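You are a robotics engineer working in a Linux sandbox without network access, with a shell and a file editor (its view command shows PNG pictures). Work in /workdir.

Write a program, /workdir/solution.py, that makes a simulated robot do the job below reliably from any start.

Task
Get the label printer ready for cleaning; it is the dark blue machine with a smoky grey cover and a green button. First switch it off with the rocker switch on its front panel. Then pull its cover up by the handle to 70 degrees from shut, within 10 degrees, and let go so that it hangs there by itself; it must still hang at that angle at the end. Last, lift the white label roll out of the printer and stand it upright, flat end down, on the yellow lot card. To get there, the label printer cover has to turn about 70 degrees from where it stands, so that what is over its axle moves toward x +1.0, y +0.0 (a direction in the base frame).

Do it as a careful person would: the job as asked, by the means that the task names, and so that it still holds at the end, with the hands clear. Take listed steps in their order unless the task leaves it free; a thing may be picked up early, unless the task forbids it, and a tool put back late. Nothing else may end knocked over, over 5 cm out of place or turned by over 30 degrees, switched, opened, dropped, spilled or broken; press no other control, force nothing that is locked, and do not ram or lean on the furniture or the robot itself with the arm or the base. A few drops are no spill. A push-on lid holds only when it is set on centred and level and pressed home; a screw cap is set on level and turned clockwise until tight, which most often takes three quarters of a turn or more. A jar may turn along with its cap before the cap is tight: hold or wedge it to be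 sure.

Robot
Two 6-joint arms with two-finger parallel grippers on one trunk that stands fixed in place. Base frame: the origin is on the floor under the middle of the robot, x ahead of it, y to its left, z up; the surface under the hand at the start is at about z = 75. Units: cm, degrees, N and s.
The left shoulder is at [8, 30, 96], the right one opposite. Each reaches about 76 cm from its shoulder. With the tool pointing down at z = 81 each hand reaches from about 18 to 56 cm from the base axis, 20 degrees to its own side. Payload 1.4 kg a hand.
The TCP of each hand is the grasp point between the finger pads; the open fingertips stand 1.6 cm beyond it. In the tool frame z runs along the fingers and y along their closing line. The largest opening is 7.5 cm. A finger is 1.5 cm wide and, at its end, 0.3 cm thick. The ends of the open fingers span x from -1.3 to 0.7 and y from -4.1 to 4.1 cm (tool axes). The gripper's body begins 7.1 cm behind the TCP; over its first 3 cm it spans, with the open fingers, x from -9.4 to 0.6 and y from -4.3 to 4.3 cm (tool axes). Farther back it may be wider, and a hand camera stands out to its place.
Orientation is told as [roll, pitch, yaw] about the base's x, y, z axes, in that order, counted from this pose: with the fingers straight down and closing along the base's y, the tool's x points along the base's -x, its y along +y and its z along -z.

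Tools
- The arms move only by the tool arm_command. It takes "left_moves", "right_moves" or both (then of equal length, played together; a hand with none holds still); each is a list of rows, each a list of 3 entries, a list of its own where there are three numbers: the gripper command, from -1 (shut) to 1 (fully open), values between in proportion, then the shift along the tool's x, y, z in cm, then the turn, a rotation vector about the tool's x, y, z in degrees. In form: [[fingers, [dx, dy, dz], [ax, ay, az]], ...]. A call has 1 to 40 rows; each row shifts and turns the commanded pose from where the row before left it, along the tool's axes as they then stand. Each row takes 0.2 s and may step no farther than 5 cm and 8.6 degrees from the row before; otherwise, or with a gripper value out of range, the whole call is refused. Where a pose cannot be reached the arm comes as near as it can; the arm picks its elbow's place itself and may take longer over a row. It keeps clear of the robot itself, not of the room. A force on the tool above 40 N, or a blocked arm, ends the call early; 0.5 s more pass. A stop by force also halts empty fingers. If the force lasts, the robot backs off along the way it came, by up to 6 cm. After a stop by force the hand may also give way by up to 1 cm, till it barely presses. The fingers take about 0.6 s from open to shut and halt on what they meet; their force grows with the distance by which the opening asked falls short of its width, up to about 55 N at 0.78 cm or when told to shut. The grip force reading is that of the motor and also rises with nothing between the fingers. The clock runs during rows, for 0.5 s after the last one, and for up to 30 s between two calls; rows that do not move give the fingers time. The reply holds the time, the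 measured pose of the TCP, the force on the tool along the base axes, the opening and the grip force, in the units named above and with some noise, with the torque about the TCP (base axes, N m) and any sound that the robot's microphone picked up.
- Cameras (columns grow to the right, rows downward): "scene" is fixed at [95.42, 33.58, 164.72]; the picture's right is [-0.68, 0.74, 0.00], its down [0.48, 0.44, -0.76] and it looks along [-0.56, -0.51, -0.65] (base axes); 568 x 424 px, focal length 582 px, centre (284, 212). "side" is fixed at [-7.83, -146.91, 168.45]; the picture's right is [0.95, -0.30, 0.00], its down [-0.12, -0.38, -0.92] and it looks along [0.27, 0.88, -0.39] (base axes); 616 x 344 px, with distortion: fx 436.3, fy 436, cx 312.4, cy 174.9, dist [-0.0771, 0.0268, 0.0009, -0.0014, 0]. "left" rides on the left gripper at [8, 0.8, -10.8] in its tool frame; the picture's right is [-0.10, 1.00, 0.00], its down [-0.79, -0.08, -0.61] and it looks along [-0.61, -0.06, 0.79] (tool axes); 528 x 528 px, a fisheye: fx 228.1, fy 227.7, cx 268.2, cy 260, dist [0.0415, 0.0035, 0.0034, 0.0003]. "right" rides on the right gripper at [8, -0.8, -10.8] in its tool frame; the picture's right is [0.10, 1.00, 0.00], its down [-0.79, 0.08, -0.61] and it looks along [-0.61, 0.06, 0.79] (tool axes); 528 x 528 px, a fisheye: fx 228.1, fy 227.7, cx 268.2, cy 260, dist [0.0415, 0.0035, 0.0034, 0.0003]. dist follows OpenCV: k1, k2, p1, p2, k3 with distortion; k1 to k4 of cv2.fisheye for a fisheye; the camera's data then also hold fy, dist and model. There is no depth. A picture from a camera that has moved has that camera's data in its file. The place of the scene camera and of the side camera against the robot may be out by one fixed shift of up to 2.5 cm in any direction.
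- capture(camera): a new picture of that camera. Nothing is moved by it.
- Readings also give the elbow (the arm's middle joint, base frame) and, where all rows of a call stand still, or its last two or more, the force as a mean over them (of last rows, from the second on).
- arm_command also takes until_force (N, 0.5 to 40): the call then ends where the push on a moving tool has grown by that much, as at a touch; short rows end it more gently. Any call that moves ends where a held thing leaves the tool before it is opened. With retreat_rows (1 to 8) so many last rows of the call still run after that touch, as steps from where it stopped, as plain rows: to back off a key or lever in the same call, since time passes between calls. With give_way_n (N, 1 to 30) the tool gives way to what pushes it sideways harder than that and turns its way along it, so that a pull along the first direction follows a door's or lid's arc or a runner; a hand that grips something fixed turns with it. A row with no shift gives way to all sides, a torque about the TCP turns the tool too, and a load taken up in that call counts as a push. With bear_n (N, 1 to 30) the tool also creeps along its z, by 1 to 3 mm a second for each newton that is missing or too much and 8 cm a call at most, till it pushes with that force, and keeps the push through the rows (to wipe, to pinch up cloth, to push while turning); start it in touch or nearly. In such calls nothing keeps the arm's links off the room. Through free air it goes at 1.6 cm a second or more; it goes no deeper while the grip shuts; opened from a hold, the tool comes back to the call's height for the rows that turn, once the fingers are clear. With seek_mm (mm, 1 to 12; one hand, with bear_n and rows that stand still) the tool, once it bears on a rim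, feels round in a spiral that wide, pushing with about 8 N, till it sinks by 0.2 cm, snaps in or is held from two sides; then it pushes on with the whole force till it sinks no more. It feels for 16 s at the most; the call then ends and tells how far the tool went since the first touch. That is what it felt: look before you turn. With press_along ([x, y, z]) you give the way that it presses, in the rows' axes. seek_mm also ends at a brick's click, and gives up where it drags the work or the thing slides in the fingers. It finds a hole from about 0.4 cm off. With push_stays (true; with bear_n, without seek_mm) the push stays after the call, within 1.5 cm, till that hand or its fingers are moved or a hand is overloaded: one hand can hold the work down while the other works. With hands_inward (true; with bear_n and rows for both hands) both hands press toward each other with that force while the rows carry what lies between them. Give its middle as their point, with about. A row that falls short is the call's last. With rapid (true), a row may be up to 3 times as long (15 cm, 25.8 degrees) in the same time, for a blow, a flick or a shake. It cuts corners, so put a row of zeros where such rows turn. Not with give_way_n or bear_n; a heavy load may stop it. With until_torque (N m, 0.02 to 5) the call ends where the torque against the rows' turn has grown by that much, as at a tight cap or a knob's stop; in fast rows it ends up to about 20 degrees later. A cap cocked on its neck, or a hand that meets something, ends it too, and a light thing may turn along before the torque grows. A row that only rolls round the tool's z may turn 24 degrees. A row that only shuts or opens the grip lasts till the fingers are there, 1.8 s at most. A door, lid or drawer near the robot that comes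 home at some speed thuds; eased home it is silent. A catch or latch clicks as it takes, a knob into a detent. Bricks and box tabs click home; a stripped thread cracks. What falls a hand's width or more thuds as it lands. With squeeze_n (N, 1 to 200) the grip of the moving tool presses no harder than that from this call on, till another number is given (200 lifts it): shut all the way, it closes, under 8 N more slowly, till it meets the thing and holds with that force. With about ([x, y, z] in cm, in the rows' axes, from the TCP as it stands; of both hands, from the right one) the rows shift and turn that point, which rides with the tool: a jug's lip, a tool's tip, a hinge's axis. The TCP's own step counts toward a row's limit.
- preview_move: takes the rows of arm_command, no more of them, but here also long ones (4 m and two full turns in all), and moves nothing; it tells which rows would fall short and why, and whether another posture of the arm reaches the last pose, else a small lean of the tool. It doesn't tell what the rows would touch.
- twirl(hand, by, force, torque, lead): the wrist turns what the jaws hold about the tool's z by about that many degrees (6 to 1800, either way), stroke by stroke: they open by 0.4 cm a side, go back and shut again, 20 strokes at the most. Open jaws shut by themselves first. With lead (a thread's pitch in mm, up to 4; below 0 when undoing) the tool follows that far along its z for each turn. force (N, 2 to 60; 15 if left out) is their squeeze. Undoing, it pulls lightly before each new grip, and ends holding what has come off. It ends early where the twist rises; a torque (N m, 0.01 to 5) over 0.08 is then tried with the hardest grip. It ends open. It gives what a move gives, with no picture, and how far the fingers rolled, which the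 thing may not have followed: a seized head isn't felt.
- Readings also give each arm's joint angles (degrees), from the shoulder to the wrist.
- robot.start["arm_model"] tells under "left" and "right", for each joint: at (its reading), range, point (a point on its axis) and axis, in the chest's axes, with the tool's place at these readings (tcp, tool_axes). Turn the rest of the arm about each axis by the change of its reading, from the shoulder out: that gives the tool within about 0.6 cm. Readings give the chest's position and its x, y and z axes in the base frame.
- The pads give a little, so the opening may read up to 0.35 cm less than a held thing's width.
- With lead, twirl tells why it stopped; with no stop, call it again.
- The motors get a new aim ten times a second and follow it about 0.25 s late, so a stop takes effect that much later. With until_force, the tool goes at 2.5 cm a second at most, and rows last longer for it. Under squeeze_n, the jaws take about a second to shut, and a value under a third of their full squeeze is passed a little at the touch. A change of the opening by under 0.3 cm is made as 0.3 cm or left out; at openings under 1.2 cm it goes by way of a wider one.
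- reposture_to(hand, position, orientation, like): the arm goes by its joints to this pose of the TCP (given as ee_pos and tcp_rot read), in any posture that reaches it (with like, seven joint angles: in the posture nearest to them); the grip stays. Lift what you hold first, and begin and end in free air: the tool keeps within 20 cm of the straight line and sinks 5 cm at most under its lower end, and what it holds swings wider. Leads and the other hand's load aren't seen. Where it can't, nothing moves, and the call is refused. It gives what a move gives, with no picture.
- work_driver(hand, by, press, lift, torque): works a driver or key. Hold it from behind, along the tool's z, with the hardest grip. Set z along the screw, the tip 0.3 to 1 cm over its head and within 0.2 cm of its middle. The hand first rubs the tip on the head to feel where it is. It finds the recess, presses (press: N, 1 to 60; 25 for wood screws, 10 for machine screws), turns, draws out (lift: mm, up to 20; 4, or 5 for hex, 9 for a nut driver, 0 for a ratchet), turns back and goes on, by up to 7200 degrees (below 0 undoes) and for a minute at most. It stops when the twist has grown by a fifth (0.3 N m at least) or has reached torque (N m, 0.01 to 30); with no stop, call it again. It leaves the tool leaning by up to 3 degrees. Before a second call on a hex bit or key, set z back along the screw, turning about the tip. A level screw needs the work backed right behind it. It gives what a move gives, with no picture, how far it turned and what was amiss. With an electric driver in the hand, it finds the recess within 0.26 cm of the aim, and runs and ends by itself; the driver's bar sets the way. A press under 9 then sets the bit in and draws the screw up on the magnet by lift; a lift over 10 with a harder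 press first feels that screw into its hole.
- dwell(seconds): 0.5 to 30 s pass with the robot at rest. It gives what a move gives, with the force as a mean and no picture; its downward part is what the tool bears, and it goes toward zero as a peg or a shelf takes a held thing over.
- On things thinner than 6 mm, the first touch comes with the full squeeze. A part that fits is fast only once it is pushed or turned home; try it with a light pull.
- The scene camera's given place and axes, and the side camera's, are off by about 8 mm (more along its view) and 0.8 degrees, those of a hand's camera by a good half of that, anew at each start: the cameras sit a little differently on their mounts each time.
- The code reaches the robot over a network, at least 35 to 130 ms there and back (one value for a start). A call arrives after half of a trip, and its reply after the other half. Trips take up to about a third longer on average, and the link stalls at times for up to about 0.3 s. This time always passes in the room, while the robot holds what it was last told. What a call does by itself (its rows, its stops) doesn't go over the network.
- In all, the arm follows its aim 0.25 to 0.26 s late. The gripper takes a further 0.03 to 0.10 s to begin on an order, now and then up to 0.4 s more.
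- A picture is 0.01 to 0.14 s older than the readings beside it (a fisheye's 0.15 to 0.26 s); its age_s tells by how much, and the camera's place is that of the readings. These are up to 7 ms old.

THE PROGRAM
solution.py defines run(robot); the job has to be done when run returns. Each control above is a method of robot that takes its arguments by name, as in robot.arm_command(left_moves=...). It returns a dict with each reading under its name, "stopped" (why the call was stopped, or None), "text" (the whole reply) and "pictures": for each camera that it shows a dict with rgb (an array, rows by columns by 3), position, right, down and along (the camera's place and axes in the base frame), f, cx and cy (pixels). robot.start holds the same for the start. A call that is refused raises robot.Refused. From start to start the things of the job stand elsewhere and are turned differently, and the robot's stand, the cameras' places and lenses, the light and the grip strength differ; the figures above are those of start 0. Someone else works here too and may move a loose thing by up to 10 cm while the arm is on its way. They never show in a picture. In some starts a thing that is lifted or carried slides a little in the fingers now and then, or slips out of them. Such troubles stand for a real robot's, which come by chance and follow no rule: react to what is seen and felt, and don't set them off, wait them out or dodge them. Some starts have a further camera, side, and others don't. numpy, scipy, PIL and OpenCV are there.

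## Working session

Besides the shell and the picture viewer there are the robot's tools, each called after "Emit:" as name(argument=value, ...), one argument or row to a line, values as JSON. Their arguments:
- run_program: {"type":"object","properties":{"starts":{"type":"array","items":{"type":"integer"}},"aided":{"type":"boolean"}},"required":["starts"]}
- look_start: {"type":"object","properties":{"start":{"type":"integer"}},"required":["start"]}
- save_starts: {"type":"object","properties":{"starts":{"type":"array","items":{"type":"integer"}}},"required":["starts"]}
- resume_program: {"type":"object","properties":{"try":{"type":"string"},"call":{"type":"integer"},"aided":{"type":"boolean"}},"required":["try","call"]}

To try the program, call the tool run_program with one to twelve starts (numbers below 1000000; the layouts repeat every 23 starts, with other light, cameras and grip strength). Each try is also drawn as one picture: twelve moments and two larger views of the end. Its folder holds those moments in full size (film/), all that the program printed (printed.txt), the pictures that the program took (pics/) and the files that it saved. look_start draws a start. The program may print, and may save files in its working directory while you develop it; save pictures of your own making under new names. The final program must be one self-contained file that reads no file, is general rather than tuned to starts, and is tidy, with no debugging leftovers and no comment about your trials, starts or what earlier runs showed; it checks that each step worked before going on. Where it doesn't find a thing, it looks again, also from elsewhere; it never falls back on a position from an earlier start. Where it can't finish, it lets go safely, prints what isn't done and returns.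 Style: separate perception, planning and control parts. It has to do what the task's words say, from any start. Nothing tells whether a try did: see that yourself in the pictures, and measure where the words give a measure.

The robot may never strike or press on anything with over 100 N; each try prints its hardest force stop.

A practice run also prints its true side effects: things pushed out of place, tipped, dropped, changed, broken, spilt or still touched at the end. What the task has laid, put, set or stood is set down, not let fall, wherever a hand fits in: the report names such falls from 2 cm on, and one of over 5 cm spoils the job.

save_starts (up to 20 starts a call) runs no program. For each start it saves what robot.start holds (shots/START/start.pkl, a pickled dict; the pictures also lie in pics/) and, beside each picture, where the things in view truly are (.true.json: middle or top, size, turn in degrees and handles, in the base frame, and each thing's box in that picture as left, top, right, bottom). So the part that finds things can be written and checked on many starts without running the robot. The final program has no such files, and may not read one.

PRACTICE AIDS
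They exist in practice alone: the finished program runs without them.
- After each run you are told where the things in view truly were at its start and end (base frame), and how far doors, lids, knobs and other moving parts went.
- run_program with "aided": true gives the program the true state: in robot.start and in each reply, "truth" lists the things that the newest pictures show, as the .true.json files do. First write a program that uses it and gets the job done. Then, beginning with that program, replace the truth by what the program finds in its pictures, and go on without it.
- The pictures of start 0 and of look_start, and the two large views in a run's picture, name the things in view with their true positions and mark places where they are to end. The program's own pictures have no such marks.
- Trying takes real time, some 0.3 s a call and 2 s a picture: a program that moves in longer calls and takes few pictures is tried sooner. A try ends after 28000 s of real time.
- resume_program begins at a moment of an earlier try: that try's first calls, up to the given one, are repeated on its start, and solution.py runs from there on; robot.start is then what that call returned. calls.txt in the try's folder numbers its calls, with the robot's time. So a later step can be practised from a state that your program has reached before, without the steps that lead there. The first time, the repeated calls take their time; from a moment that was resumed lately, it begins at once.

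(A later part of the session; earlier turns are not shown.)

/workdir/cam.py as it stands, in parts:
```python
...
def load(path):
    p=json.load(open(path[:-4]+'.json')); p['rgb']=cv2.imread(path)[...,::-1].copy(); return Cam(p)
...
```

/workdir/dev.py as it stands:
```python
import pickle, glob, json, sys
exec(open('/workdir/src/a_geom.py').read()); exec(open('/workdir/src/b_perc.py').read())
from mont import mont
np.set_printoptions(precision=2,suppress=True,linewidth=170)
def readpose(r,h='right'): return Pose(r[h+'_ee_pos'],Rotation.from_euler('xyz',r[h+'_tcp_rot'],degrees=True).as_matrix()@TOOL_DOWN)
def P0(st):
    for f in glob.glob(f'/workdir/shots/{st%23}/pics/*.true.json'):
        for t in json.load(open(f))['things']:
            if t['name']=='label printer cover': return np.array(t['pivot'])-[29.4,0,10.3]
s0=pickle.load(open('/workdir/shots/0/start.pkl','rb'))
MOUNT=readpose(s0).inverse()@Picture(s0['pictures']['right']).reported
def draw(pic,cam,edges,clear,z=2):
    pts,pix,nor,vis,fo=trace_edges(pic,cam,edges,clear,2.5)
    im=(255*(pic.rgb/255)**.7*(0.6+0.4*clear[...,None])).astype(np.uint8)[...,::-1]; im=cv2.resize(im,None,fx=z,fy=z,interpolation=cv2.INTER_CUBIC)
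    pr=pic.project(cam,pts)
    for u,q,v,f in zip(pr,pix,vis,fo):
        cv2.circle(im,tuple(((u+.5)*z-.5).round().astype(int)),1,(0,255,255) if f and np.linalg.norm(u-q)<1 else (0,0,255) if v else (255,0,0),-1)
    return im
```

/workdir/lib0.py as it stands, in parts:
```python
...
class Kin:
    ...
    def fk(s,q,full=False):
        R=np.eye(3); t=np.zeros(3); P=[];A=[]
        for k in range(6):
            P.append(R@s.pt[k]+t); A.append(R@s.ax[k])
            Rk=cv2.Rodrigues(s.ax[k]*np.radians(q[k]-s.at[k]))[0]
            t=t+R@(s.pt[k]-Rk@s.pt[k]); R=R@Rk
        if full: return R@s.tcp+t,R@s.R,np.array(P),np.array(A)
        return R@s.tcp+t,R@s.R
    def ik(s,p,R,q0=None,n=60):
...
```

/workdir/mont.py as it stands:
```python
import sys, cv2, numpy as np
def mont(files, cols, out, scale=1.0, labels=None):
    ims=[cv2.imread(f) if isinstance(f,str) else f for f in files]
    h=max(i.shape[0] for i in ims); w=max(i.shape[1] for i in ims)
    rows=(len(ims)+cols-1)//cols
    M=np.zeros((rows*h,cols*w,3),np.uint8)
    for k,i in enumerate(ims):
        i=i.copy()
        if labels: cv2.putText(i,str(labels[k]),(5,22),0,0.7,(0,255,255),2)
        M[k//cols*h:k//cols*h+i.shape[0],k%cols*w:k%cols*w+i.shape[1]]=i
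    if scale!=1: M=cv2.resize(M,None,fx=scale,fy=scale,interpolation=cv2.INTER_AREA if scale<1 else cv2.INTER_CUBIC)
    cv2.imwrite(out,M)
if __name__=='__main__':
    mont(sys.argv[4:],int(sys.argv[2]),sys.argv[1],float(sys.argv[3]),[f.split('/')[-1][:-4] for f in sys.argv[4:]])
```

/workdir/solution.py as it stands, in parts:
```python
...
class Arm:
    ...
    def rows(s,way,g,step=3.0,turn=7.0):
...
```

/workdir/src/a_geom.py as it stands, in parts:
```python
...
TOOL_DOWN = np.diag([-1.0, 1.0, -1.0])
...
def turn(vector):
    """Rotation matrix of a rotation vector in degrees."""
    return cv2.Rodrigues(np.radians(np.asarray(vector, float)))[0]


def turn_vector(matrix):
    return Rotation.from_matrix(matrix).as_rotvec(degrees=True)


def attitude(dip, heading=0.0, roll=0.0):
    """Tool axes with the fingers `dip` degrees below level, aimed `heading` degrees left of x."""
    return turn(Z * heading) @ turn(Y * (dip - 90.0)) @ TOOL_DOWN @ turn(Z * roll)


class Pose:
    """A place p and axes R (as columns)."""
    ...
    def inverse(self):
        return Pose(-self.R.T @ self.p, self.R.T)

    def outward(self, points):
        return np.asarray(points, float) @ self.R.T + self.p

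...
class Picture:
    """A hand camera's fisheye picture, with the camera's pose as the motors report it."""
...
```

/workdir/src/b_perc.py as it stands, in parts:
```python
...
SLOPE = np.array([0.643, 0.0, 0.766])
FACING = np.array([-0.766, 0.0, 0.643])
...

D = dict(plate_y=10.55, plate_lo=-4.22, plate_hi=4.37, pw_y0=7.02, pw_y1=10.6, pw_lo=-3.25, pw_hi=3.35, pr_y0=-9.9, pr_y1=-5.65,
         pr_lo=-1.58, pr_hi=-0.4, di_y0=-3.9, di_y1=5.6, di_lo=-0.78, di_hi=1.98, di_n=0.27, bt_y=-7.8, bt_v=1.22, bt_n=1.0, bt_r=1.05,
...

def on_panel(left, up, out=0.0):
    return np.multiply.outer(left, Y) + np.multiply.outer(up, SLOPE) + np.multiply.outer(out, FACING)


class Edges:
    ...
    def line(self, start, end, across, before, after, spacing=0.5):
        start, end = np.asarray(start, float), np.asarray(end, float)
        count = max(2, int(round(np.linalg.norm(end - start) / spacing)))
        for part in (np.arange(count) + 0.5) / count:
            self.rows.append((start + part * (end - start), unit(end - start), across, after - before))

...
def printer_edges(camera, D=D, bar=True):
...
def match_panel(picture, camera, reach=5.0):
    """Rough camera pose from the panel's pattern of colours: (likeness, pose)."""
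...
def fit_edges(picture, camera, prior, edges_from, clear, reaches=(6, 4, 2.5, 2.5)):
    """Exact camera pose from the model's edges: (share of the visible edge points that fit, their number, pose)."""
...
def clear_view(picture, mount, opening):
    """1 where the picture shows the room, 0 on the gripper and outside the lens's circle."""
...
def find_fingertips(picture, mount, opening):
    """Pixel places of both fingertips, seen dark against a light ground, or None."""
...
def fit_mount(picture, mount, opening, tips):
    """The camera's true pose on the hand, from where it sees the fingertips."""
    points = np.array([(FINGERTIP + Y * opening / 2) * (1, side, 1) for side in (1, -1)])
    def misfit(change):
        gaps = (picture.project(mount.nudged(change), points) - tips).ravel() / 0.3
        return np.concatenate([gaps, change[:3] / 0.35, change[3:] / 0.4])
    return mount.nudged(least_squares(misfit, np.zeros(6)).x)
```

```bash
cd /workdir; sed -i 's|count = max(2, int(round(np.linalg.norm(end - start) / spacing)))|count = max(2, int(np.linalg.norm(end - start) / spacing + 0.4567))|' src/b_perc.py; time python3 t2.py
```

```text
010 0.9744680851063829
012 0.9872340425531915
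015 0.9358288770053476
017 0.9822222222222222
019 1.0
026 0.9269662921348315
0 0.13167480639659276 7066
1 0.11945262924827141 7131
2 0.11469398177185058 7125
3 0.11279872612822275 7086
{'plate_y': 10.55, 'plate_lo': -4.24, 'plate_hi': 4.263, 'pw_y0': 6.979, 'pw_y1': 10.621, 'pw_lo': -3.319, 'pw_hi': 3.319, 'pr_y0': -9.941, 'pr_y1': -5.659, 'pr_lo': -1.601, 'pr_hi': 0.04, 'di_y0': -3.85, 'di_y1': 5.53, 'di_lo': -0.852, 'di_hi': 1.863, 'di_n': 0.427, 'bt_y': -7.8, 'bt_v': 1.22, 'bt_n': 1.0, 'bt_r': 1.05, 'foot_x': -2.781, 'foot_z': -6.059, 'head_x': 6.974, 'head_z': 3.468, 'bar_x': 7.48, 'bar_z': 13.486, 'bar_r': 0.451}
0 1.00 [-0.25  0.24  0.45] [-3.4  -2.43  3.51]
0 1.00 [-0.29  0.44  0.8 ] [-4.2  -1.93  2.15]
0 1.00 [-0.27  0.22  0.72] [-4.12 -2.5   2.44]
0 0.99 [-0.39  0.32  0.76] [-4.01 -2.59  2.78]
0 0.98 [-0.17  0.44  0.47] [-3.36 -2.66  3.82]
0 0.97 [-0.85  0.34  0.53] [-5.1  -1.82  0.59]
0 0.80 [-0.95  1.87  0.38] [-4.91 -1.62  0.62]
2 1.00 [-0.52  0.51  0.48] [-0.87 -2.05  2.1 ]
2 1.00 [-0.81  0.47  0.82] [-1.69 -2.29  1.6 ]
2 1.00 [-0.62  0.23  0.72] [-1.45 -2.58  1.49]
2 1.00 [-0.56  0.18  0.65] [-1.41 -2.59  1.55]
2 1.00 [-0.51  0.38  0.6 ] [-0.9  -2.35  2.32]
2 0.82 [-1.28  1.81  0.9 ] [-2.46 -2.69  0.77]
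2 0.81 [-1.25  1.82  0.84] [-2.19 -2.66  0.93]
10 0.98 [-0.55 -0.23  0.01] [-1.1   2.02 -1.38]
10 1.00 [-0.23 -0.27 -0.25] [-1.58  1.72 -1.31]
10 1.00 [-0.19 -0.62 -0.36] [-1.52  1.13 -1.16]
10 1.00 [-0.33 -0.35 -0.27] [-1.29  0.98 -0.84]
10 0.99 [-0.12 -0.24 -0.31] [-1.47  0.37 -0.92]
10 0.82 [-0.37  1.58 -0.67] [-1.38  1.03  0.52]
4 1.00 [-0.79  0.73  0.6 ] [-0.55 -2.81 -0.57]
4 1.00 [-0.82  0.8   1.09] [-0.18 -2.43 -0.33]
4 1.00 [-0.86  0.49  0.77] [-0.15 -2.56 -0.73]
4 1.00 [-0.79  0.42  0.78] [-0.09 -2.72 -0.7 ]
4 0.98 [-0.65  0.62  0.77] [-0.18 -3.11 -0.01]
4 0.98 [-1.35  0.45  1.04] [-0.22 -2.44 -0.63]
4 0.79 [-1.42  2.03  0.99] [-0.47 -2.4  -0.84]
1 1.00 [-1.22 -0.45  0.22] [ 2.16  2.65 -5.18]
1 1.00 [-1.45 -0.59 -0.65] [ 3.29  2.33 -3.1 ]
1 0.99 [-1.05 -0.82 -1.14] [ 3.51  2.51 -1.39]
1 0.99 [-0.84 -0.15 -0.72] [ 3.69  1.61 -0.87]
1 1.00 [-0.63  0.08 -1.21] [3.36 1.96 1.12]
1 0.99 [-0.28 -0.92 -0.9 ] [3.09 2.25 0.87]
real	0m25.214s
user	0m31.627s
sys	0m0.400s
```

```bash
cd /workdir; python3 - <<'E'
import re
s=open('src/b_perc.py').read()
i=s.index('D = dict('); j=s.index('def on_panel')
s=s[:i]+'''D = dict(plate_y=10.55, plate_lo=-4.25, plate_hi=4.25, pw_y0=6.98, pw_y1=10.62, pw_lo=-3.32, pw_hi=3.32, pr_y0=-9.94, pr_y1=-5.66,
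         pr_lo=-1.6, pr_hi=-0.4, di_y0=-3.85, di_y1=5.53, di_lo=-0.85, di_hi=1.86, di_n=0.43, bt_y=-7.8, bt_v=1.22, bt_n=1.0, bt_r=1.05,
         foot_x=-2.78, foot_z=-6.06, head_x=6.97, head_z=3.47, bar_x=7.5, bar_z=13.49, bar_r=0.45)


'''+s[j:]
open('src/b_perc.py','w').write(s)
E
cat > x_ctl.py <<'E'
import pickle
np.set_printoptions(precision=2,suppress=True,linewidth=200)
LOG=open('log.txt','w')
def log(*a): print(*a,file=LOG,flush=True)
def readpose(r,h='right'): return Pose(r[h+'_ee_pos'],Rotation.from_euler('xyz',r[h+'_tcp_rot'],degrees=True).as_matrix()@TOOL_DOWN)
class Arm:
    def __init__(s,robot):
        s.r=robot; s.last=robot.start; s.w=7.5; s.cmd=readpose(s.last); s.shots=[]
        s.nom=Pose([8,-.8,-10.8],Rotation.from_matrix(np.array([[.0976,.9952,0],[-.787,.0772,-.612],[-.609,.0597,.791]]).T).as_matrix())
        s.mount=s.nom; s.o=np.zeros(3); s.E=np.eye(3)
    def here(s):
        m=readpose(s.last); return Pose(m.p-s.o,s.E@m.R)
    def raw(s,way,w=None,step=3.0,rot=7.0,hold=0,**kw):
        if w is not None: s.w=w
        g=s.w/3.75-1; rows=[]; c=s.cmd
        for t in way:
            v=turn_vector(c.R.T@t.R); n=max(1,int(np.ceil(max(np.linalg.norm(t.p-c.p)/step,np.linalg.norm(v)/rot)))); d=(t.p-c.p)/n
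            for k in range(n):
                rows.append([g,(c.R.T@d).tolist(),(v/n).tolist()]); c=Pose(c.p+d,c.R@turn(v/n))
        rows+=[[g,[0,0,0],[0,0,0]]]*hold
        for i in range(0,len(rows),40):
            s.last=s.r.arm_command(right_moves=rows[i:i+40],**kw)
            if s.last['stopped']: break
        s.cmd=c; s.show()
    def show(s):
        L=s.last; m=readpose(L)
        log('t',L['clock'],'here',s.here().p,'dp',m.p-s.cmd.p,'dR',turn_vector(m.R@s.cmd.R.T).round(1),'F',L['right_wrist_force'],'w',L['right_gripper_width'],L['right_gripper_force'],'q',np.round(L['right_joint angles']).astype(int),L['stopped'] or '',[l for l in L['text'].split('\n') if not l.startswith(('left_','right_','chest','clock','right joints'))] or '')
    def go(s,*way,**kw): s.raw([Pose(t.p+s.o,s.E.T@t.R) for t in way],**kw)
    def cap(s,tag=''):
        r=s.r.capture(camera='right'); s.shots.append((tag,r,s.last,s.mount,s.o,s.E)); pickle.dump(s.shots,open('log.pkl','wb')); s.truth=r.get('truth')
        return Picture(r['pictures']['right'])
    def state(s):
        log('   truth',[(t['name'][-12:],t.get('now',t['centre'])) for t in s.truth if 'label' in t['name']])
    def calib(s):
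        pic=s.cap('fingers'); w=s.last['right_gripper_width']; s.mount=fit_mount(pic,s.nom,w,find_fingertips(pic,s.nom,w)); log('mount',s.mount.p-s.nom.p)
    def locate(s,coarse=False,bar=True):
        pic=s.cap(); m=pic.reported@s.nom.inverse(); prior=Pose(m.p-s.o,s.E@m.R)@s.mount
        c=match_panel(pic,prior)[1] if coarse else prior
        q,n,c=fit_edges(pic,c,prior,lambda c:printer_edges(c,bar=bar),clear_view(pic,s.mount,s.last['right_gripper_width']),(14,9,6,4,2.5))
        T=c@s.mount.inverse(); log('   locate q %.2f n %d'%(q,n),'o',m.p-T.p,'E',turn_vector(T.R@m.R.T))
        if q>0.85: s.o=m.p-T.p; s.E=T.R@m.R.T
def handle(a): 
    a=np.radians(a+8.35); return np.array([29.4-22.03*np.cos(a),0,10.3+22.03*np.sin(a)])
E
cat > e3.py <<'E'
def run(robot):
    T={t['name']:t for t in robot.start['truth']}
    a=Arm(robot)
    a.raw([Pose([36,-30,96],attitude(90)),Pose([27,-42,90],attitude(105))],w=3.5); a.calib()
    a.raw([Pose([36,-30,100],attitude(90))],w=0)
    a.o=np.array(T['label printer cover']['pivot'])-[29.4,0,10.3]
    a.go(Pose([-7,0,20],attitude(55))); a.locate(True)
    R=attitude(50); tip=np.array([.65,0,1.6])
    at=lambda v,n: Pose(on_panel(8.8,v,n)-R@tip,R)
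    a.go(at(3,5)); a.locate()
    a.go(at(2.6,1.3),step=1); a.locate(); a.state()
    for v in np.arange(2,-2.1,-.5):
        a.go(at(v,1.3)); h=a.here().outward(tip); log('   tip',h[1],h@SLOPE,h@FACING)
        a.cap(); a.state()
        if h@SLOPE<0.1: break
    a.go(at(1,2),at(3,6)); a.locate(); a.state()
    R=attitude(20,0,90)
    a.go(Pose([-4,0,20],attitude(30)),Pose(handle(0)-R@Z*7,R),w=3); a.locate()
    a.go(Pose(handle(0)-R@Z*3,R)); a.locate()
    a.go(Pose(handle(0)-R@Z*0.2,R),step=1); a.locate()
    a.go(w=0,hold=5,squeeze_n=25); a.cap(); a.state()
    for k in range(10,71,10):
        a.go(*[Pose(handle(x)-attitude(20-x*15/70)@Z*0.2,attitude(20-x*15/70,0,90)) for x in np.arange(k-7.5,k+.1,2.5)]); a.cap(); a.state()
    a.go(w=3,hold=4); a.cap(); a.state()
    R=attitude(5,0,90)
    a.go(Pose(handle(70)-R@Z*8,R),step=1.5); a.cap(); a.state()
    a.go(Pose([5,0,30],attitude(20,0,90)),Pose([3,0,28],attitude(45)),w=7.5); a.locate(bar=False); a.state()
    a.go(Pose([5,0,24],attitude(60))); a.locate(bar=False)
    a.go(Pose([11,0,22],attitude(50))); a.locate(bar=False); log(a.truth)
    robot.capture(camera='scene')
E
cat src/a_geom.py src/b_perc.py x_ctl.py e3.py > solution.py
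```

```text
(no output)
```

Emit:
run_program(
  starts=[1],
  aided=true,
)

```text
start 1: the program crashed; ended at 2 s after 2 calls; force stops 0; side effects: none; picture: runs/005_start1/film.png
truly, at the start (base frame, cm): label printer power switch middle [48.2, -1.2, 82.8], turned to 50.0 degrees (shut 0.0, open 50.0); label printer cover middle [67.9, -10.0, 92.8], turned to -0.0 degrees (shut 0.0, open 100.0); lot card middle [29.0, -7.0, 75.0], turned -85.0 degrees; date coder heat switch middle [47.3, 34.0, 81.8], turned to -0.0 degrees (shut 0.0, open 50.0); check weigher power switch middle [49.2, -37.2, 82.8], turned to 50.0 degrees (shut 0.0, open 50.0); pre-inked stamp middle [35.0, -21.0, 78.9], turned -90.0 degrees; label printer print button middle [49.0, -17.8, 82.9], slid to -0.0 (shut 0.0, open 0.5); packing list middle [32.0, 20.0, 75.0], its own corners [[23.9, 10.0, 75.0], [38.6, 9.0, 75.0], [40.1, 30.0, 75.0], [25.4, 31.0, 75.0]], 100% lying open; sample pouch middle [32.0, 52.0, 75.2]; check weigher tare button middle [50.0, -58.0, 82.9], slid to -0.0 (shut 0.0, open 0.5); check weigher pan middle [65.5, -48.0, 86.8], slid to -0.0 (shut -0.3, open 1.1); pouch sealer time dial middle [47.9, 62.0, 82.2], turned to 0.0 degrees (shut 0.0, open 120.0); date coder arm middle [70.0, 24.0, 105.8], turned to -0.0 degrees (shut 0.0, open 34.0); pouch sealer power switch middle [48.2, 69.5, 82.8], turned to 50.0 degrees (shut 0.0, open 50.0); sample pouch middle [32.0, 68.0, 75.2]; code scanner power switch middle [49.2, -72.0, 82.8], turned to 50.0 degrees (shut 0.0, open 50.0)
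truly, at the end (base frame, cm): label printer power switch middle [48.2, -1.2, 82.8], turned to 50.0 degrees (shut 0.0, open 50.0); label printer cover middle [67.9, -10.0, 92.8], turned to -0.0 degrees (shut 0.0, open 100.0); lot card middle [29.0, -7.0, 75.0], turned -85.0 degrees; date coder heat switch middle [47.3, 34.0, 81.8], turned to -0.0 degrees (shut 0.0, open 50.0); packing list middle [32.0, 20.0, 75.0], its own corners [[23.9, 10.0, 75.0], [38.6, 9.0, 75.0], [40.1, 30.0, 75.0], [25.4, 31.0, 75.0]], 100% lying open; check weigher power switch middle [49.2, -37.2, 82.8], turned to 50.0 degrees (shut 0.0, open 50.0); pre-inked stamp middle [35.0, -21.0, 78.9], turned -90.0 degrees; sample pouch middle [32.0, 52.0, 75.2]; check weigher tare button middle [50.0, -58.0, 82.9], slid to -0.0 (shut 0.0, open 0.5); label printer print button middle [49.0, -17.8, 82.9], slid to -0.0 (shut 0.0, open 0.5); pouch sealer time dial middle [47.9, 62.0, 82.2], turned to 0.0 degrees (shut 0.0, open 120.0); date coder arm middle [70.0, 24.0, 105.8], turned to -0.0 degrees (shut 0.0, open 34.0); code scanner power switch middle [49.2, -72.0, 82.8], turned to 50.0 degrees (shut 0.0, open 50.0); check weigher pan middle [65.5, -48.0, 86.8], slid to -0.0 (shut -0.3, open 1.1); pouch sealer power switch middle [48.2, 69.5, 82.8], turned to 50.0 degrees (shut 0.0, open 50.0); sample pouch middle [32.0, 68.0, 75.2]
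truly, parts that move: label printer power switch turns from 0 (shut) to 50 (open) degrees: 50 at the start, 50 to 50 on the way, 50 at the end; label printer cover turns from 0 (shut) to 100 (open) degrees: -0 at the start, -0 to -0 on the way, -0 at the end; date coder heat switch turns from 0 (shut) to 50 (open) degrees: -0 at the start, -0 to -0 on the way, -0 at the end; check weigher power switch turns from 0 (shut) to 50 (open) degrees: 50 at the start, 50 to 50 on the way, 50 at the end; label printer print button slides from 0 (shut) to 5 (open) mm: -0 at the start, -0 to -0 on the way, -0 at the end; check weigher tare button slides from 0 (shut) to 5 (open) mm: -0 at the start, -0 to -0 on the way, -0 at the end; check weigher pan slides from -3 (shut) to 11 (open) mm: -0 at the start, -0 to -0 on the way, -0 at the end; pouch sealer time dial turns from 0 (shut) to 120 (open) degrees: 0 at the start, 0 to 0 on the way, 0 at the end
Traceback (most recent call last):
  File "solution.py", line 327, in run
    a.raw([Pose([36,-30,96],attitude(90)),Pose([27,-42,90],attitude(105))],w=3.5); a.calib()
                                                                                   ~~~~~~~^^
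  File "solution.py", line 315, in calib
    pic=s.cap('fingers'); w=s.last['right_gripper_width']; s.mount=fit_mount(pic,s.nom,w,find_fingertips(pic,s.nom,w)); log('mount',s.mount.p-s.nom.p)
  File "solution.py", line 310, in cap
    r=s.r.capture(camera='right'); s.shots.append((tag,r,s.last,s.mount,s.o,s.E)); pickle.dump(s.shots,open('log.pkl','wb')); s.truth=r.get('truth')
                                                                                   ~~~~~~~~~~~^^^^^^^^^^^^^^^^^^^^^^^^^^^^^^
_pickle.PicklingError: Can't pickle <class '<run_path>.Pose'>: import of module '<run_path>' failed
```

```bash
cd /workdir; sed -i 's/s.last,s.mount,s.o,s.E))/s.last,(s.mount.p,s.mount.R),s.o,s.E))/' x_ctl.py; cat src/a_geom.py src/b_perc.py x_ctl.py e3.py > solution.py
```

```text
(no output)
```

Emit:
run_program(
  starts=[1],
  aided=true,
)

```text
start 1: the program ran to its end; ended at 49 s after 62 calls; force stops 2, the hardest at 40 N; side effects: none; picture: runs/006_start1/film.png
truly, at the start (base frame, cm): label printer power switch middle [48.2, -1.2, 82.8], turned to 50.0 degrees (shut 0.0, open 50.0); label printer cover middle [67.9, -10.0, 92.8], turned to -0.0 degrees (shut 0.0, open 100.0); lot card middle [29.0, -7.0, 75.0], turned -85.0 degrees; date coder heat switch middle [47.3, 34.0, 81.8], turned to -0.0 degrees (shut 0.0, open 50.0); check weigher power switch middle [49.2, -37.2, 82.8], turned to 50.0 degrees (shut 0.0, open 50.0); pre-inked stamp middle [35.0, -21.0, 78.9], turned -90.0 degrees; label printer print button middle [49.0, -17.8, 82.9], slid to -0.0 (shut 0.0, open 0.5); packing list middle [32.0, 20.0, 75.0], its own corners [[23.9, 10.0, 75.0], [38.6, 9.0, 75.0], [40.1, 30.0, 75.0], [25.4, 31.0, 75.0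]], 100% lying open; sample pouch middle [32.0, 52.0, 75.2]; check weigher tare button middle [50.0, -58.0, 82.9], slid to -0.0 (shut 0.0, open 0.5); check weigher pan middle [65.5, -48.0, 86.8], slid to -0.0 (shut -0.3, open 1.1); pouch sealer time dial middle [47.9, 62.0, 82.2], turned to 0.0 degrees (shut 0.0, open 120.0); date coder arm middle [70.0, 24.0, 105.8], turned to -0.0 degrees (shut 0.0, open 34.0); pouch sealer power switch middle [48.2, 69.5, 82.8], turned to 50.0 degrees (shut 0.0, open 50.0); sample pouch middle [32.0, 68.0, 75.2]; code scanner power switch middle [49.2, -72.0, 82.8], turned to 50.0 degrees (shut 0.0, open 50.0)
truly, at the end (base frame, cm): label printer power switch middle [48.1, -1.2, 82.8], turned to 49.2 degrees (shut 0.0, open 50.0); label printer cover middle [67.9, -10.0, 92.8], turned to 0.0 degrees (shut 0.0, open 100.0); lot card middle [29.0, -7.0, 75.0], turned -85.0 degrees; date coder heat switch middle [47.3, 34.0, 81.8], turned to -0.0 degrees (shut 0.0, open 50.0); label printer print button middle [49.0, -17.8, 82.9], slid to -0.0 (shut 0.0, open 0.5); packing list middle [32.0, 20.0, 75.0], its own corners [[23.9, 10.0, 75.0], [38.6, 9.0, 75.0], [40.1, 30.0, 75.0], [25.4, 31.0, 75.0]], 100% lying open; pre-inked stamp middle [35.0, -21.0, 78.9], turned -90.0 degrees; sample pouch middle [32.0, 52.0, 75.2]; check weigher power switch middle [49.2, -37.2, 82.8], turned to 50.0 degrees (shut 0.0, open 50.0); pouch sealer time dial middle [47.9, 62.0, 82.2], turned to 0.0 degrees (shut 0.0, open 120.0); date coder arm middle [70.0, 24.0, 105.8], turned to -0.0 degrees (shut 0.0, open 34.0); pouch sealer power switch middle [48.2, 69.5, 82.8], turned to 50.0 degrees (shut 0.0, open 50.0); sample pouch middle [32.0,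 68.0, 75.2]; check weigher pan middle [65.5, -48.0, 86.8], slid to -0.0 (shut -0.3, open 1.1)
truly, parts that move: label printer power switch turns from 0 (shut) to 50 (open) degrees: 50 at the start, 47.3 to 50 on the way, 49.2 at the end; label printer cover turns from 0 (shut) to 100 (open) degrees: -0 at the start, -0 to 0.1 on the way, 0 at the end; date coder heat switch turns from 0 (shut) to 50 (open) degrees: -0 at the start, -0 to -0 on the way, -0 at the end; check weigher power switch turns from 0 (shut) to 50 (open) degrees: 50 at the start, 50 to 50 on the way, 50 at the end; label printer print button slides from 0 (shut) to 5 (open) mm: -0 at the start, -0 to -0 on the way, -0 at the end; check weigher tare button slides from 0 (shut) to 5 (open) mm: -0 at the start, -0 to -0 on the way, -0 at the end; check weigher pan slides from -3 (shut) to 11 (open) mm: -0 at the start, -0 to -0 on the way, -0 at the end; pouch sealer time dial turns from 0 (shut) to 120 (open) degrees: 0 at the start, 0 to 0 on the way, 0 at the end
```

```bash
cd /workdir; d=$(ls -d runs/*|tail -1); echo $d; cut -c1-260 $d/log.txt
```

```text
runs/006_start1
t 2.4 here [ 27.16 -41.92  90.32] dp [0.16 0.08 0.32] dR [ 0.1 -0.5 -0. ] F [2.3, 0.3, 1.3] w 3.5 0.0 q [-22  17   0 106  70  95 -21]  
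mount [ 0.4  -0.36 -0.52]
t 4.4 here [ 36.02 -30.22 100.15] dp [ 0.02 -0.22  0.15] dR [-0.4 -0.2  0.5] F [-7.6, -0.5, -3.6] w 0.0 45.5 q [ 0 16  0 82 82 90 -1]  
t 6.4 here [-7.12 -0.06 20.58] dp [-0.12 -0.06  0.58] dR [ 0.3 -0.3  0.5] F [-1.4, -2.3, 0.5] w 0.0 46.3 q [ 34  10   0  88  51 108  28]  
   locate q 1.00 n 217 o [49.21 -9.56 81.8 ] E [ 2.68  2.86 -3.76]
t 8.4 here [-2.65  8.62  7.38] dp [-0.21 -0.18  0.22] dR [ 0.   0.3 -0.1] F [1.0, 0.4, 0.7] w 0.0 46.3 q [ 42  31   0  91  23 116  29]  
   locate q 1.00 n 218 o [49.21 -9.01 82.25] E [ 2.92  3.29 -2.67]
t 9.9 here [-0.13  8.81  4.69] dp [-0.28  0.01  0.22] dR [0.1 0.3 0.2] F [-6.8, -6.5, 1.4] w 0.0 45.7 q [ 41  38   0  86  21 117  28]  
   locate q 1.00 n 211 o [49.28 -9.22 82.17] E [ 3.    2.61 -2.35]
   truth [('power switch', 50.0), ('rinter cover', -0.0), ('print button', -0.0)]
t 10.8 here [-0.2   9.11  4.67] dp [0.04 0.31 0.66] dR [ 0.4 -0.5  0.4] F [0.0, 0.8, 0.9] w 0.0 46.1 q [ 41  38   0  86  21 117  28]  
   tip 9.123310378063936 2.547710248382145 1.6832692747342068
   truth [('power switch', 50.0), ('rinter cover', -0.0), ('print button', -0.0)]
t 11.6 here [-0.48  8.96  4.17] dp [0.08 0.16 0.54] dR [ 0.1 -0.2  0.4] F [0.9, 0.7, 1.8] w 0.0 45.7 q [ 41  38   0  87  20 117  28]  
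   tip 8.965070100195819 1.977391783048819 1.5806905773374782
   truth [('power switch', 50.0), ('rinter cover', -0.0), ('print button', -0.0)]
t 12.4 here [-0.72  8.82  3.72] dp [0.17 0.02 0.48] dR [ 0.  -0.   0.2] F [3.3, 3.7, 0.5] w 0.0 46.3 q [ 41  38   0  88  19 117  29]  
   tip 8.82275993434353 1.473007303780997 1.478519463475814
   truth [('power switch', 50.0), ('rinter cover', -0.0), ('print button', -0.0)]
t 13.2 here [-0.84  8.94  3.33] dp [0.37 0.14 0.47] dR [ 0.3 -0.5  0. ] F [2.2, 2.1, 1.2] w 0.0 46.2 q [ 41  38   0  89  18 117  29]  
   tip 8.947287642769517 1.1093688997677982 1.3120787015715254
   truth [('power switch', 49.2), ('rinter cover', -0.0), ('print button', -0.0)]
t 14.0 here [-0.79  9.04  3.25] dp [0.74 0.24 0.77] dR [ 0.6 -1.4 -0.1] F [4.5, 3.9, 1.5] w 0.0 45.6 q [ 42  38   0  90  16 118  29]  
   tip 9.051811200885304 1.102965371723776 1.2086386751131986
   truth [('power switch', 49.0), ('rinter cover', -0.0), ('print button', -0.0)]
t 14.9 here [-0.76  9.11  3.18] dp [1.09 0.31 1.09] dR [ 0.9 -2.3 -0.4] F [6.1, 3.1, 2.5] w 0.0 46.1 q [ 42  38   0  91  15 118  30]  
   tip 9.124797704437743 1.09152474183901 1.1273221704791696
   truth [('power switch', 48.7), ('rinter cover', -0.0), ('print button', -0.0)]
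t 15.7 here [-0.8   9.14  3.13] dp [1.37 0.34 1.42] dR [ 1.1 -3.1 -0.7] F [5.1, 3.1, 3.6] w 0.0 45.6 q [ 42  38   0  92  13 119  30]  
   tip 9.15733193022762 1.0480397543799596 1.1142550157203288
   truth [('power switch', 48.3), ('rinter cover', -0.0), ('print button', -0.0)]
t 16.5 here [-0.82  9.17  3.1 ] dp [1.67 0.37 1.77] dR [ 1.4 -3.7 -0.9] F [5.1, 2.5, 3.0] w 0.0 46.2 q [ 42  37   0  93  12 119  30]  
   tip 9.190728852909869 1.0304284238644608 1.1003511965639299
   truth [('power switch', 47.8), ('rinter cover', -0.0), ('print button', -0.0)]
t 17.4 here [-0.86  9.2   3.06] dp [1.96 0.4  2.11] dR [ 1.6 -4.4 -1.2] F [3.8, 1.6, 3.7] w 0.0 46.4 q [ 42  37   0  94  11 120  30]  
   tip 9.222578311266949 0.9923574413714764 1.0955707056970483
   truth [('power switch', 47.3), ('rinter cover', -0.0), ('print button', -0.0)]
t 18.8 here [-3.21  8.5   6.91] dp [-0.01 -0.3  -0.89] dR [-1.   0.5 -0. ] F [0.8, 0.8, -3.7] w 0.0 45.5 q [ 43  32   0  90  26 118  31]  
   locate q 1.00 n 218 o [49.03 -9.06 82.41] E [ 2.71  2.59 -2.84]
   truth [('power switch', 49.2), ('rinter cover', -0.0), ('print button', -0.0)]
t 23.2 here [ 0.93  0.22 16.28] dp [-0.09  0.22  0.39] dR [-0.3  0.   0.9] F [-1.4, 0.0, 2.9] w 2.99 0.1 q [ 29   8   0 134 -33 115  95]  
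   locate q 0.98 n 209 o [48.99 -9.65 82.15] E [3.29 1.39 0.65]
t 24.3 here [ 4.61  0.16 14.62] dp [-0.17  0.16  0.1 ] dR [-0.1  0.1  0.6] F [-5.1, -3.0, 1.6] w 2.99 0.1 q [ 27  17   0 127 -33 117  96]  
   locate q 0.95 n 183 o [49.14 -9.61 82.08] E [3.87 1.   0.78]
t 25.5 here [ 7.17  0.08 13.8 ] dp [-0.25  0.08  0.23] dR [ 0.4 -0.2  0. ] F [-4.5, -1.8, 0.7] w 2.99 0.1 q [ 26  22   0 121 -33 116  96]  
   locate q 0.78 n 128 o [49.11 -9.55 82.02] E [4.08 0.5  0.47]
t 28.4 here [ 7.15  0.08 13.52] dp [-0.27  0.08 -0.05] dR [-0.   0.4  0.1] F [-4.5, -1.1, 1.6] w 0.94 26.2 q [ 26  23   0 121 -32 116  96]  
   truth [('power switch', 49.2), ('rinter cover', -0.0), ('print button', -0.0)]
t 29.8 here [ 7.24 -0.   13.68] dp [-1.06 -0.   -3.62] dR [-0.7  5.4  0.4] F [-3.0, -0.6, -6.6] w 0.94 26.0 q [ 25  22   0 119 -26 115  96]  
   truth [('power switch', 49.2), ('rinter cover', 0.0), ('print button', -0.0)]
t 31.3 here [ 7.4  -0.04 13.75] dp [-2.42 -0.04 -7.06] dR [-2.2 11.6  0.7] F [-13.2, -3.9, -7.9] w 0.99 29.0 q [ 25  21   0 115 -17 114  96]  
   truth [('power switch', 49.2), ('rinter cover', 0.1), ('print button', -0.0)]
t 33.2 here [ 7.57 -0.07 13.7 ] dp [ -4.36  -0.07 -10.32] dR [-4.8 19.6  2. ] F [-22.2, -4.7, -5.6] w 1.13 28.4 q [ 24  22   0 108  -5 112  95]  
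   truth [('power switch', 49.2), ('rinter cover', 0.1), ('print button', -0.0)]
t 34.8 here [ 7.35  0.17 13.21] dp [ -7.22   0.17 -13.59] dR [-5.9 29.   2.9] F [1.1, 3.0, 3.0] w 1.22 20.7 q [ 24  23   0 101   8 109  95] stopped in row 4 (right hand): the force on the tool passed its limit at 40 N (the readings are from after the stop); th
   truth [('power switch', 49.2), ('rinter cover', -0.0), ('print button', -0.0)]
t 36.2 here [ 7.6   0.1  12.96] dp [-10.05   0.1  -16.13] dR [-7.5 35.6  3.4] F [-27.1, -6.9, 7.8] w 1.29 28.2 q [ 23  26   0  95  16 108  95]  ['stops so far: 1, the hardest at 40 N']
   truth [('power switch', 49.2), ('rinter cover', -0.0), ('print button', -0.0)]
t 37.3 here [ 7.38  0.24 13.04] dp [-13.7    0.24 -17.76] dR [-5.8 41.1  3. ] F [5.6, 3.0, 3.5] w 1.22 18.0 q [ 23  27   0  91  22 106  97] stopped in row 3 (right hand): the force on the tool passed its limit at 40 N (the readings are from after the stop); th
   truth [('power switch', 49.2), ('rinter cover', -0.0), ('print button', -0.0)]
t 38.8 here [ 7.58  0.19 12.76] dp [-17.18   0.19 -19.13] dR [-6.8 45.8  3.8] F [-23.2, -7.0, 11.7] w 1.24 25.8 q [ 22  29   0  87  26 105  96]  ['stops so far: 2, the hardest at 40 N']
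   truth [('power switch', 49.2), ('rinter cover', -0.0), ('print button', -0.0)]
t 40.4 here [ 8.71  0.45 12.57] dp [-16.05   0.45 -19.32] dR [-8.  43.8  5. ] F [-11.4, -3.2, 10.1] w 3.1 4.1 q [ 22  30   0  86  24 104  94]  ['stops so far: 2, the hardest at 40 N']
   truth [('power switch', 49.2), ('rinter cover', -0.0), ('print button', -0.0)]
t 42.2 here [ 5.96  0.48 16.6 ] dp [-11.03   0.48 -15.97] dR [-8.3 39.5  3.9] F [6.1, 1.3, 0.4] w 3.06 0.0 q [ 24  20   0  94  22 108  94]  ['stops so far: 2, the hardest at 40 N']
   truth [('power switch', 49.2), ('rinter cover', 0.0), ('print button', -0.0)]
t 45.8 here [-7.02 -0.77 22.38] dp [-10.02  -0.77  -5.62] dR [ 13.4  28.6 -21.1] F [-4.4, -3.4, -3.3] w 7.5 0.0 q [ 28  30   0  50  87 100  50]  ['right hand out of reach, approached as far as the arm can: row 15 (row 15: joint 4 at its end (1 is at the should
   locate q 1.00 n 216 o [49.26 -9.65 81.41] E [ 1.79  1.74 -5.05]
   truth [('power switch', 49.2), ('rinter cover', 0.0), ('print button', -0.0)]
t 47.1 here [-7.52  0.3  18.32] dp [-12.52   0.3   -5.68] dR [ 13.   28.6 -20.7] F [-0.2, 0.1, 1.7] w 7.5 0.1 q [24 35  0 55 83 85 42]  ['stops so far: 2, the hardest at 40 N']
   locate q 1.00 n 194 o [49.15 -9.81 81.16] E [ 0.5   2.49 -5.43]
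t 48.4 here [-3.79 -0.49 12.82] dp [-14.79  -0.49  -9.18] dR [ 12.8  30.1 -20.3] F [2.1, 1.1, 0.3] w 7.5 0.0 q [23 32  0 73 61 91 42]  ['stops so far: 2, the hardest at 40 N']
   locate q 1.00 n 202 o [49.22 -9.68 81.46] E [ 1.84  2.88 -4.69]
[{'name': 'label printer power switch', 'centre': [48.1, -1.2, 82.8], 'handles': [[47.9, -1.2, 83.4]], 'moves': 'turns', 'axis': [0.0, 1.0, 0.0], 'pivot': [48.8, -1.2, 81.4], 'now': 49.2, 'shut_open': [0.0, 50.0]}, {'name': 'label printer cover', 'centre': [67
```

```bash
cd /workdir; grep "stopped in row" runs/006_start1/log.txt | head -1 | cut -c150-; cat > t3.py <<'E'
from dev import *
from lib0 import Kin
import re
K=Kin(pickle.load(open('shots/1/start.pkl','rb')),'right')
L=pickle.load(open('runs/006_start1/log.pkl','rb'))
rows={}
for l in open('runs/006_start1/log.txt'):
    m=re.match(r't ([\d.]+) here \[(.*?)\] dp \[(.*?)\] dR \[(.*?)\]',l)
    if m: rows[float(m[1])]=(np.array(m[3].split(),float),np.array(m[4].split(),float))
for tag,r,last,*_ in L:
    t=last['clock']
    if t>33.5: break
    dp,dR=rows[t]; m=readpose(last); c=Pose(m.p-dp,turn(-dR)@m.R)
    q=np.array(last['right_joint angles'])[K.idx]; p,R,P,A=K.fk(q,True)
    qm,_=K.ik(m.p,m.R,q); qc,_=K.ik(c.p,c.R,q)
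    F=np.array(last['right_wrist_force']); T=np.array(last['right_ft_torque'])
    tau=np.cross(A,p-P)@F/100+A@T
    print(t,'dq',qm-qc,'tau',tau,'F',F,'T',T,'fkerr %.2f'%np.linalg.norm(p-m.p))
E
python3 t3.py; python3 -c "
from dev import *
L=pickle.load(open('runs/006_start1/log.pkl','rb'))
ims=[cv2.resize((255*(L[i][1]['pictures']['right']['rgb'][130:330,170:370,::-1]/255)**.6).astype(np.uint8),None,fx=2.5,fy=2.5,interpolation=cv2.INTER_CUBIC) for i in (2,3,7,12,16,17)]
mont(ims,3,'v/a.png')"
```

```text
n row 4 (right hand): the force on the tool passed its limit at 40 N (the readings are from after the stop); the commanded pose is now the measured one ['stops so far: 1, the hardest at 40 N', 'stopped in row 4 (right hand): the force on the tool passed its limit at 40 N (the readings are from after the stop); the commanded pose is now the measured one']
2.4 dq [ 0.11 -0.4  -0.45  0.43 -0.3   0.04] tau [ 0.3  -0.31 -0.71 -0.23 -0.19  0.03] F [2.3 0.3 1.3] T [ 0.08  0.07 -0.04] fkerr 0.01
6.4 dq [-0.08 -0.66 -0.37  0.47 -0.37 -0.48] tau [-0.42 -0.27  0.39  0.58  0.12 -0.19] F [-1.4 -2.3  0.5] T [0.02 0.1  0.12] fkerr 0.02
8.4 dq [-0.05 -0.57  0.22  0.65 -0.14  0.18] tau [-0.15 -0.35 -0.48 -0.23 -0.03  0.06] F [1.  0.4 0.7] T [ 0.05  0.12 -0.02] fkerr 0.04
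9.9 dq [ 0.12 -0.56  0.28  0.5  -0.27  0.1 ] tau [-0.75  0.2   2.38  1.9   0.42 -0.3 ] F [-6.8 -6.5  1.4] T [-0.02  0.05  0.02] fkerr 0.03
10.8 dq [ 0.22 -0.55 -0.38  0.21 -0.09 -0.18] tau [ 0.37 -0.39 -0.36 -0.1  -0.08 -0.03] F [0.  0.8 0.9] T [-0.07  0.08  0.02] fkerr 0.09
11.6 dq [ 0.05 -0.35 -0.6   0.57 -0.15 -0.36] tau [ 0.08 -0.95 -0.9  -0.37  0.   -0.02] F [0.9 0.7 1.8] T [-0.01  0.06  0.05] fkerr 0.03
12.4 dq [-0.15 -0.19 -0.83  0.88 -0.2  -0.32] tau [ 0.66 -0.67 -1.62 -1.03 -0.24  0.06] F [3.3 3.7 0.5] T [-0.07  0.03  0.06] fkerr 0.06
13.2 dq [-0.14 -0.02 -0.84  0.2   0.01 -0.2 ] tau [ 0.36 -0.79 -1.23 -0.64 -0.18 -0.03] F [2.2 2.1 1.2] T [-0.04  0.13  0.12] fkerr 0.02
14.0 dq [-0.22 -0.08 -0.99 -0.57  0.33 -0.42] tau [ 0.41 -1.24 -2.23 -1.27 -0.22  0.06] F [4.5 3.9 1.5] T [-0.05  0.14  0.09] fkerr 0.06
14.9 dq [-0.29 -0.18 -1.14 -1.21  0.77 -0.46] tau [-0.44 -1.77 -2.74 -1.47  0.09  0.01] F [6.1 3.1 2.5] T [-0.09  0.16  0.07] fkerr 0.02
15.7 dq [-0.33 -0.37 -1.22 -1.69  1.24 -0.49] tau [-0.12 -2.26 -2.91 -1.45  0.07 -0.  ] F [5.1 3.1 3.6] T [-0.09  0.12  0.09] fkerr 0.04
16.5 dq [-0.48 -0.54 -1.45 -1.96  1.43 -0.58] tau [-0.43 -1.97 -2.64 -1.34  0.17  0.02] F [5.1 2.5 3. ] T [-0.08  0.07  0.04] fkerr 0.02
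17.4 dq [-0.56 -0.7  -1.66 -2.26  1.83 -0.61] tau [-0.38 -2.11 -2.34 -1.06  0.2  -0.07] F [3.8 1.6 3.7] T [-0.1   0.1   0.08] fkerr 0.03
18.8 dq [-0.14  0.86  0.48 -0.47  0.25 -0.38] tau [ 0.09  1.63  0.85  0.06 -0.18  0.04] F [ 0.8  0.8 -3.7] T [-0.01 -0.07  0.  ] fkerr 0.05
23.2 dq [ 0.01 -0.66 -0.38  0.93 -0.75 -0.6 ] tau [ 0.32 -1.31 -0.88 -0.5  -0.06  0.03] F [-1.4  0.   2.9] T [-0.07  0.05  0.02] fkerr 0.04
24.3 dq [ 0.09 -0.39  0.14  0.27 -0.46 -0.25] tau [-0.28 -0.8   0.81  0.16  0.19 -0.07] F [-5.1 -3.   1.6] T [-0.03  0.03  0.1 ] fkerr 0.05
25.5 dq [ 0.23 -0.59  0.53 -0.13  0.11  0.38] tau [ 0.   -0.4   0.85  0.2   0.12 -0.03] F [-4.5 -1.8  0.7] T [ 0.   -0.04 -0.01] fkerr 0.06
28.4 dq [ 0.21 -0.44  0.33  0.57  0.04  0.23] tau [ 0.32 -0.81  0.46  0.03  0.04  0.03] F [-4.5 -1.1  1.6] T [ 0.02  0.01 -0.05] fkerr 0.12
29.8 dq [ 0.25  1.47  1.71  2.71 -0.75  1.65] tau [ 0.26  3.02  3.11  1.32 -0.22  0.16] F [-3.  -0.6 -6.6] T [ 0.49 -0.25 -0.05] fkerr 0.05
31.3 dq [ 0.68  1.69  3.5   7.46 -1.09  2.84] tau [ 0.52  3.61  6.22  2.7  -0.26  0.26] F [-13.2  -3.9  -7.9] T [ 0.83 -0.22 -0.2 ] fkerr 0.03
33.2 dq [ 1.02  0.69  4.77 15.57 -2.31  2.93] tau [ 1.48  2.43  7.34  3.6  -0.39  0.36] F [-22.2  -4.7  -5.6] T [ 0.91 -0.23 -0.64] fkerr 0.09
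```

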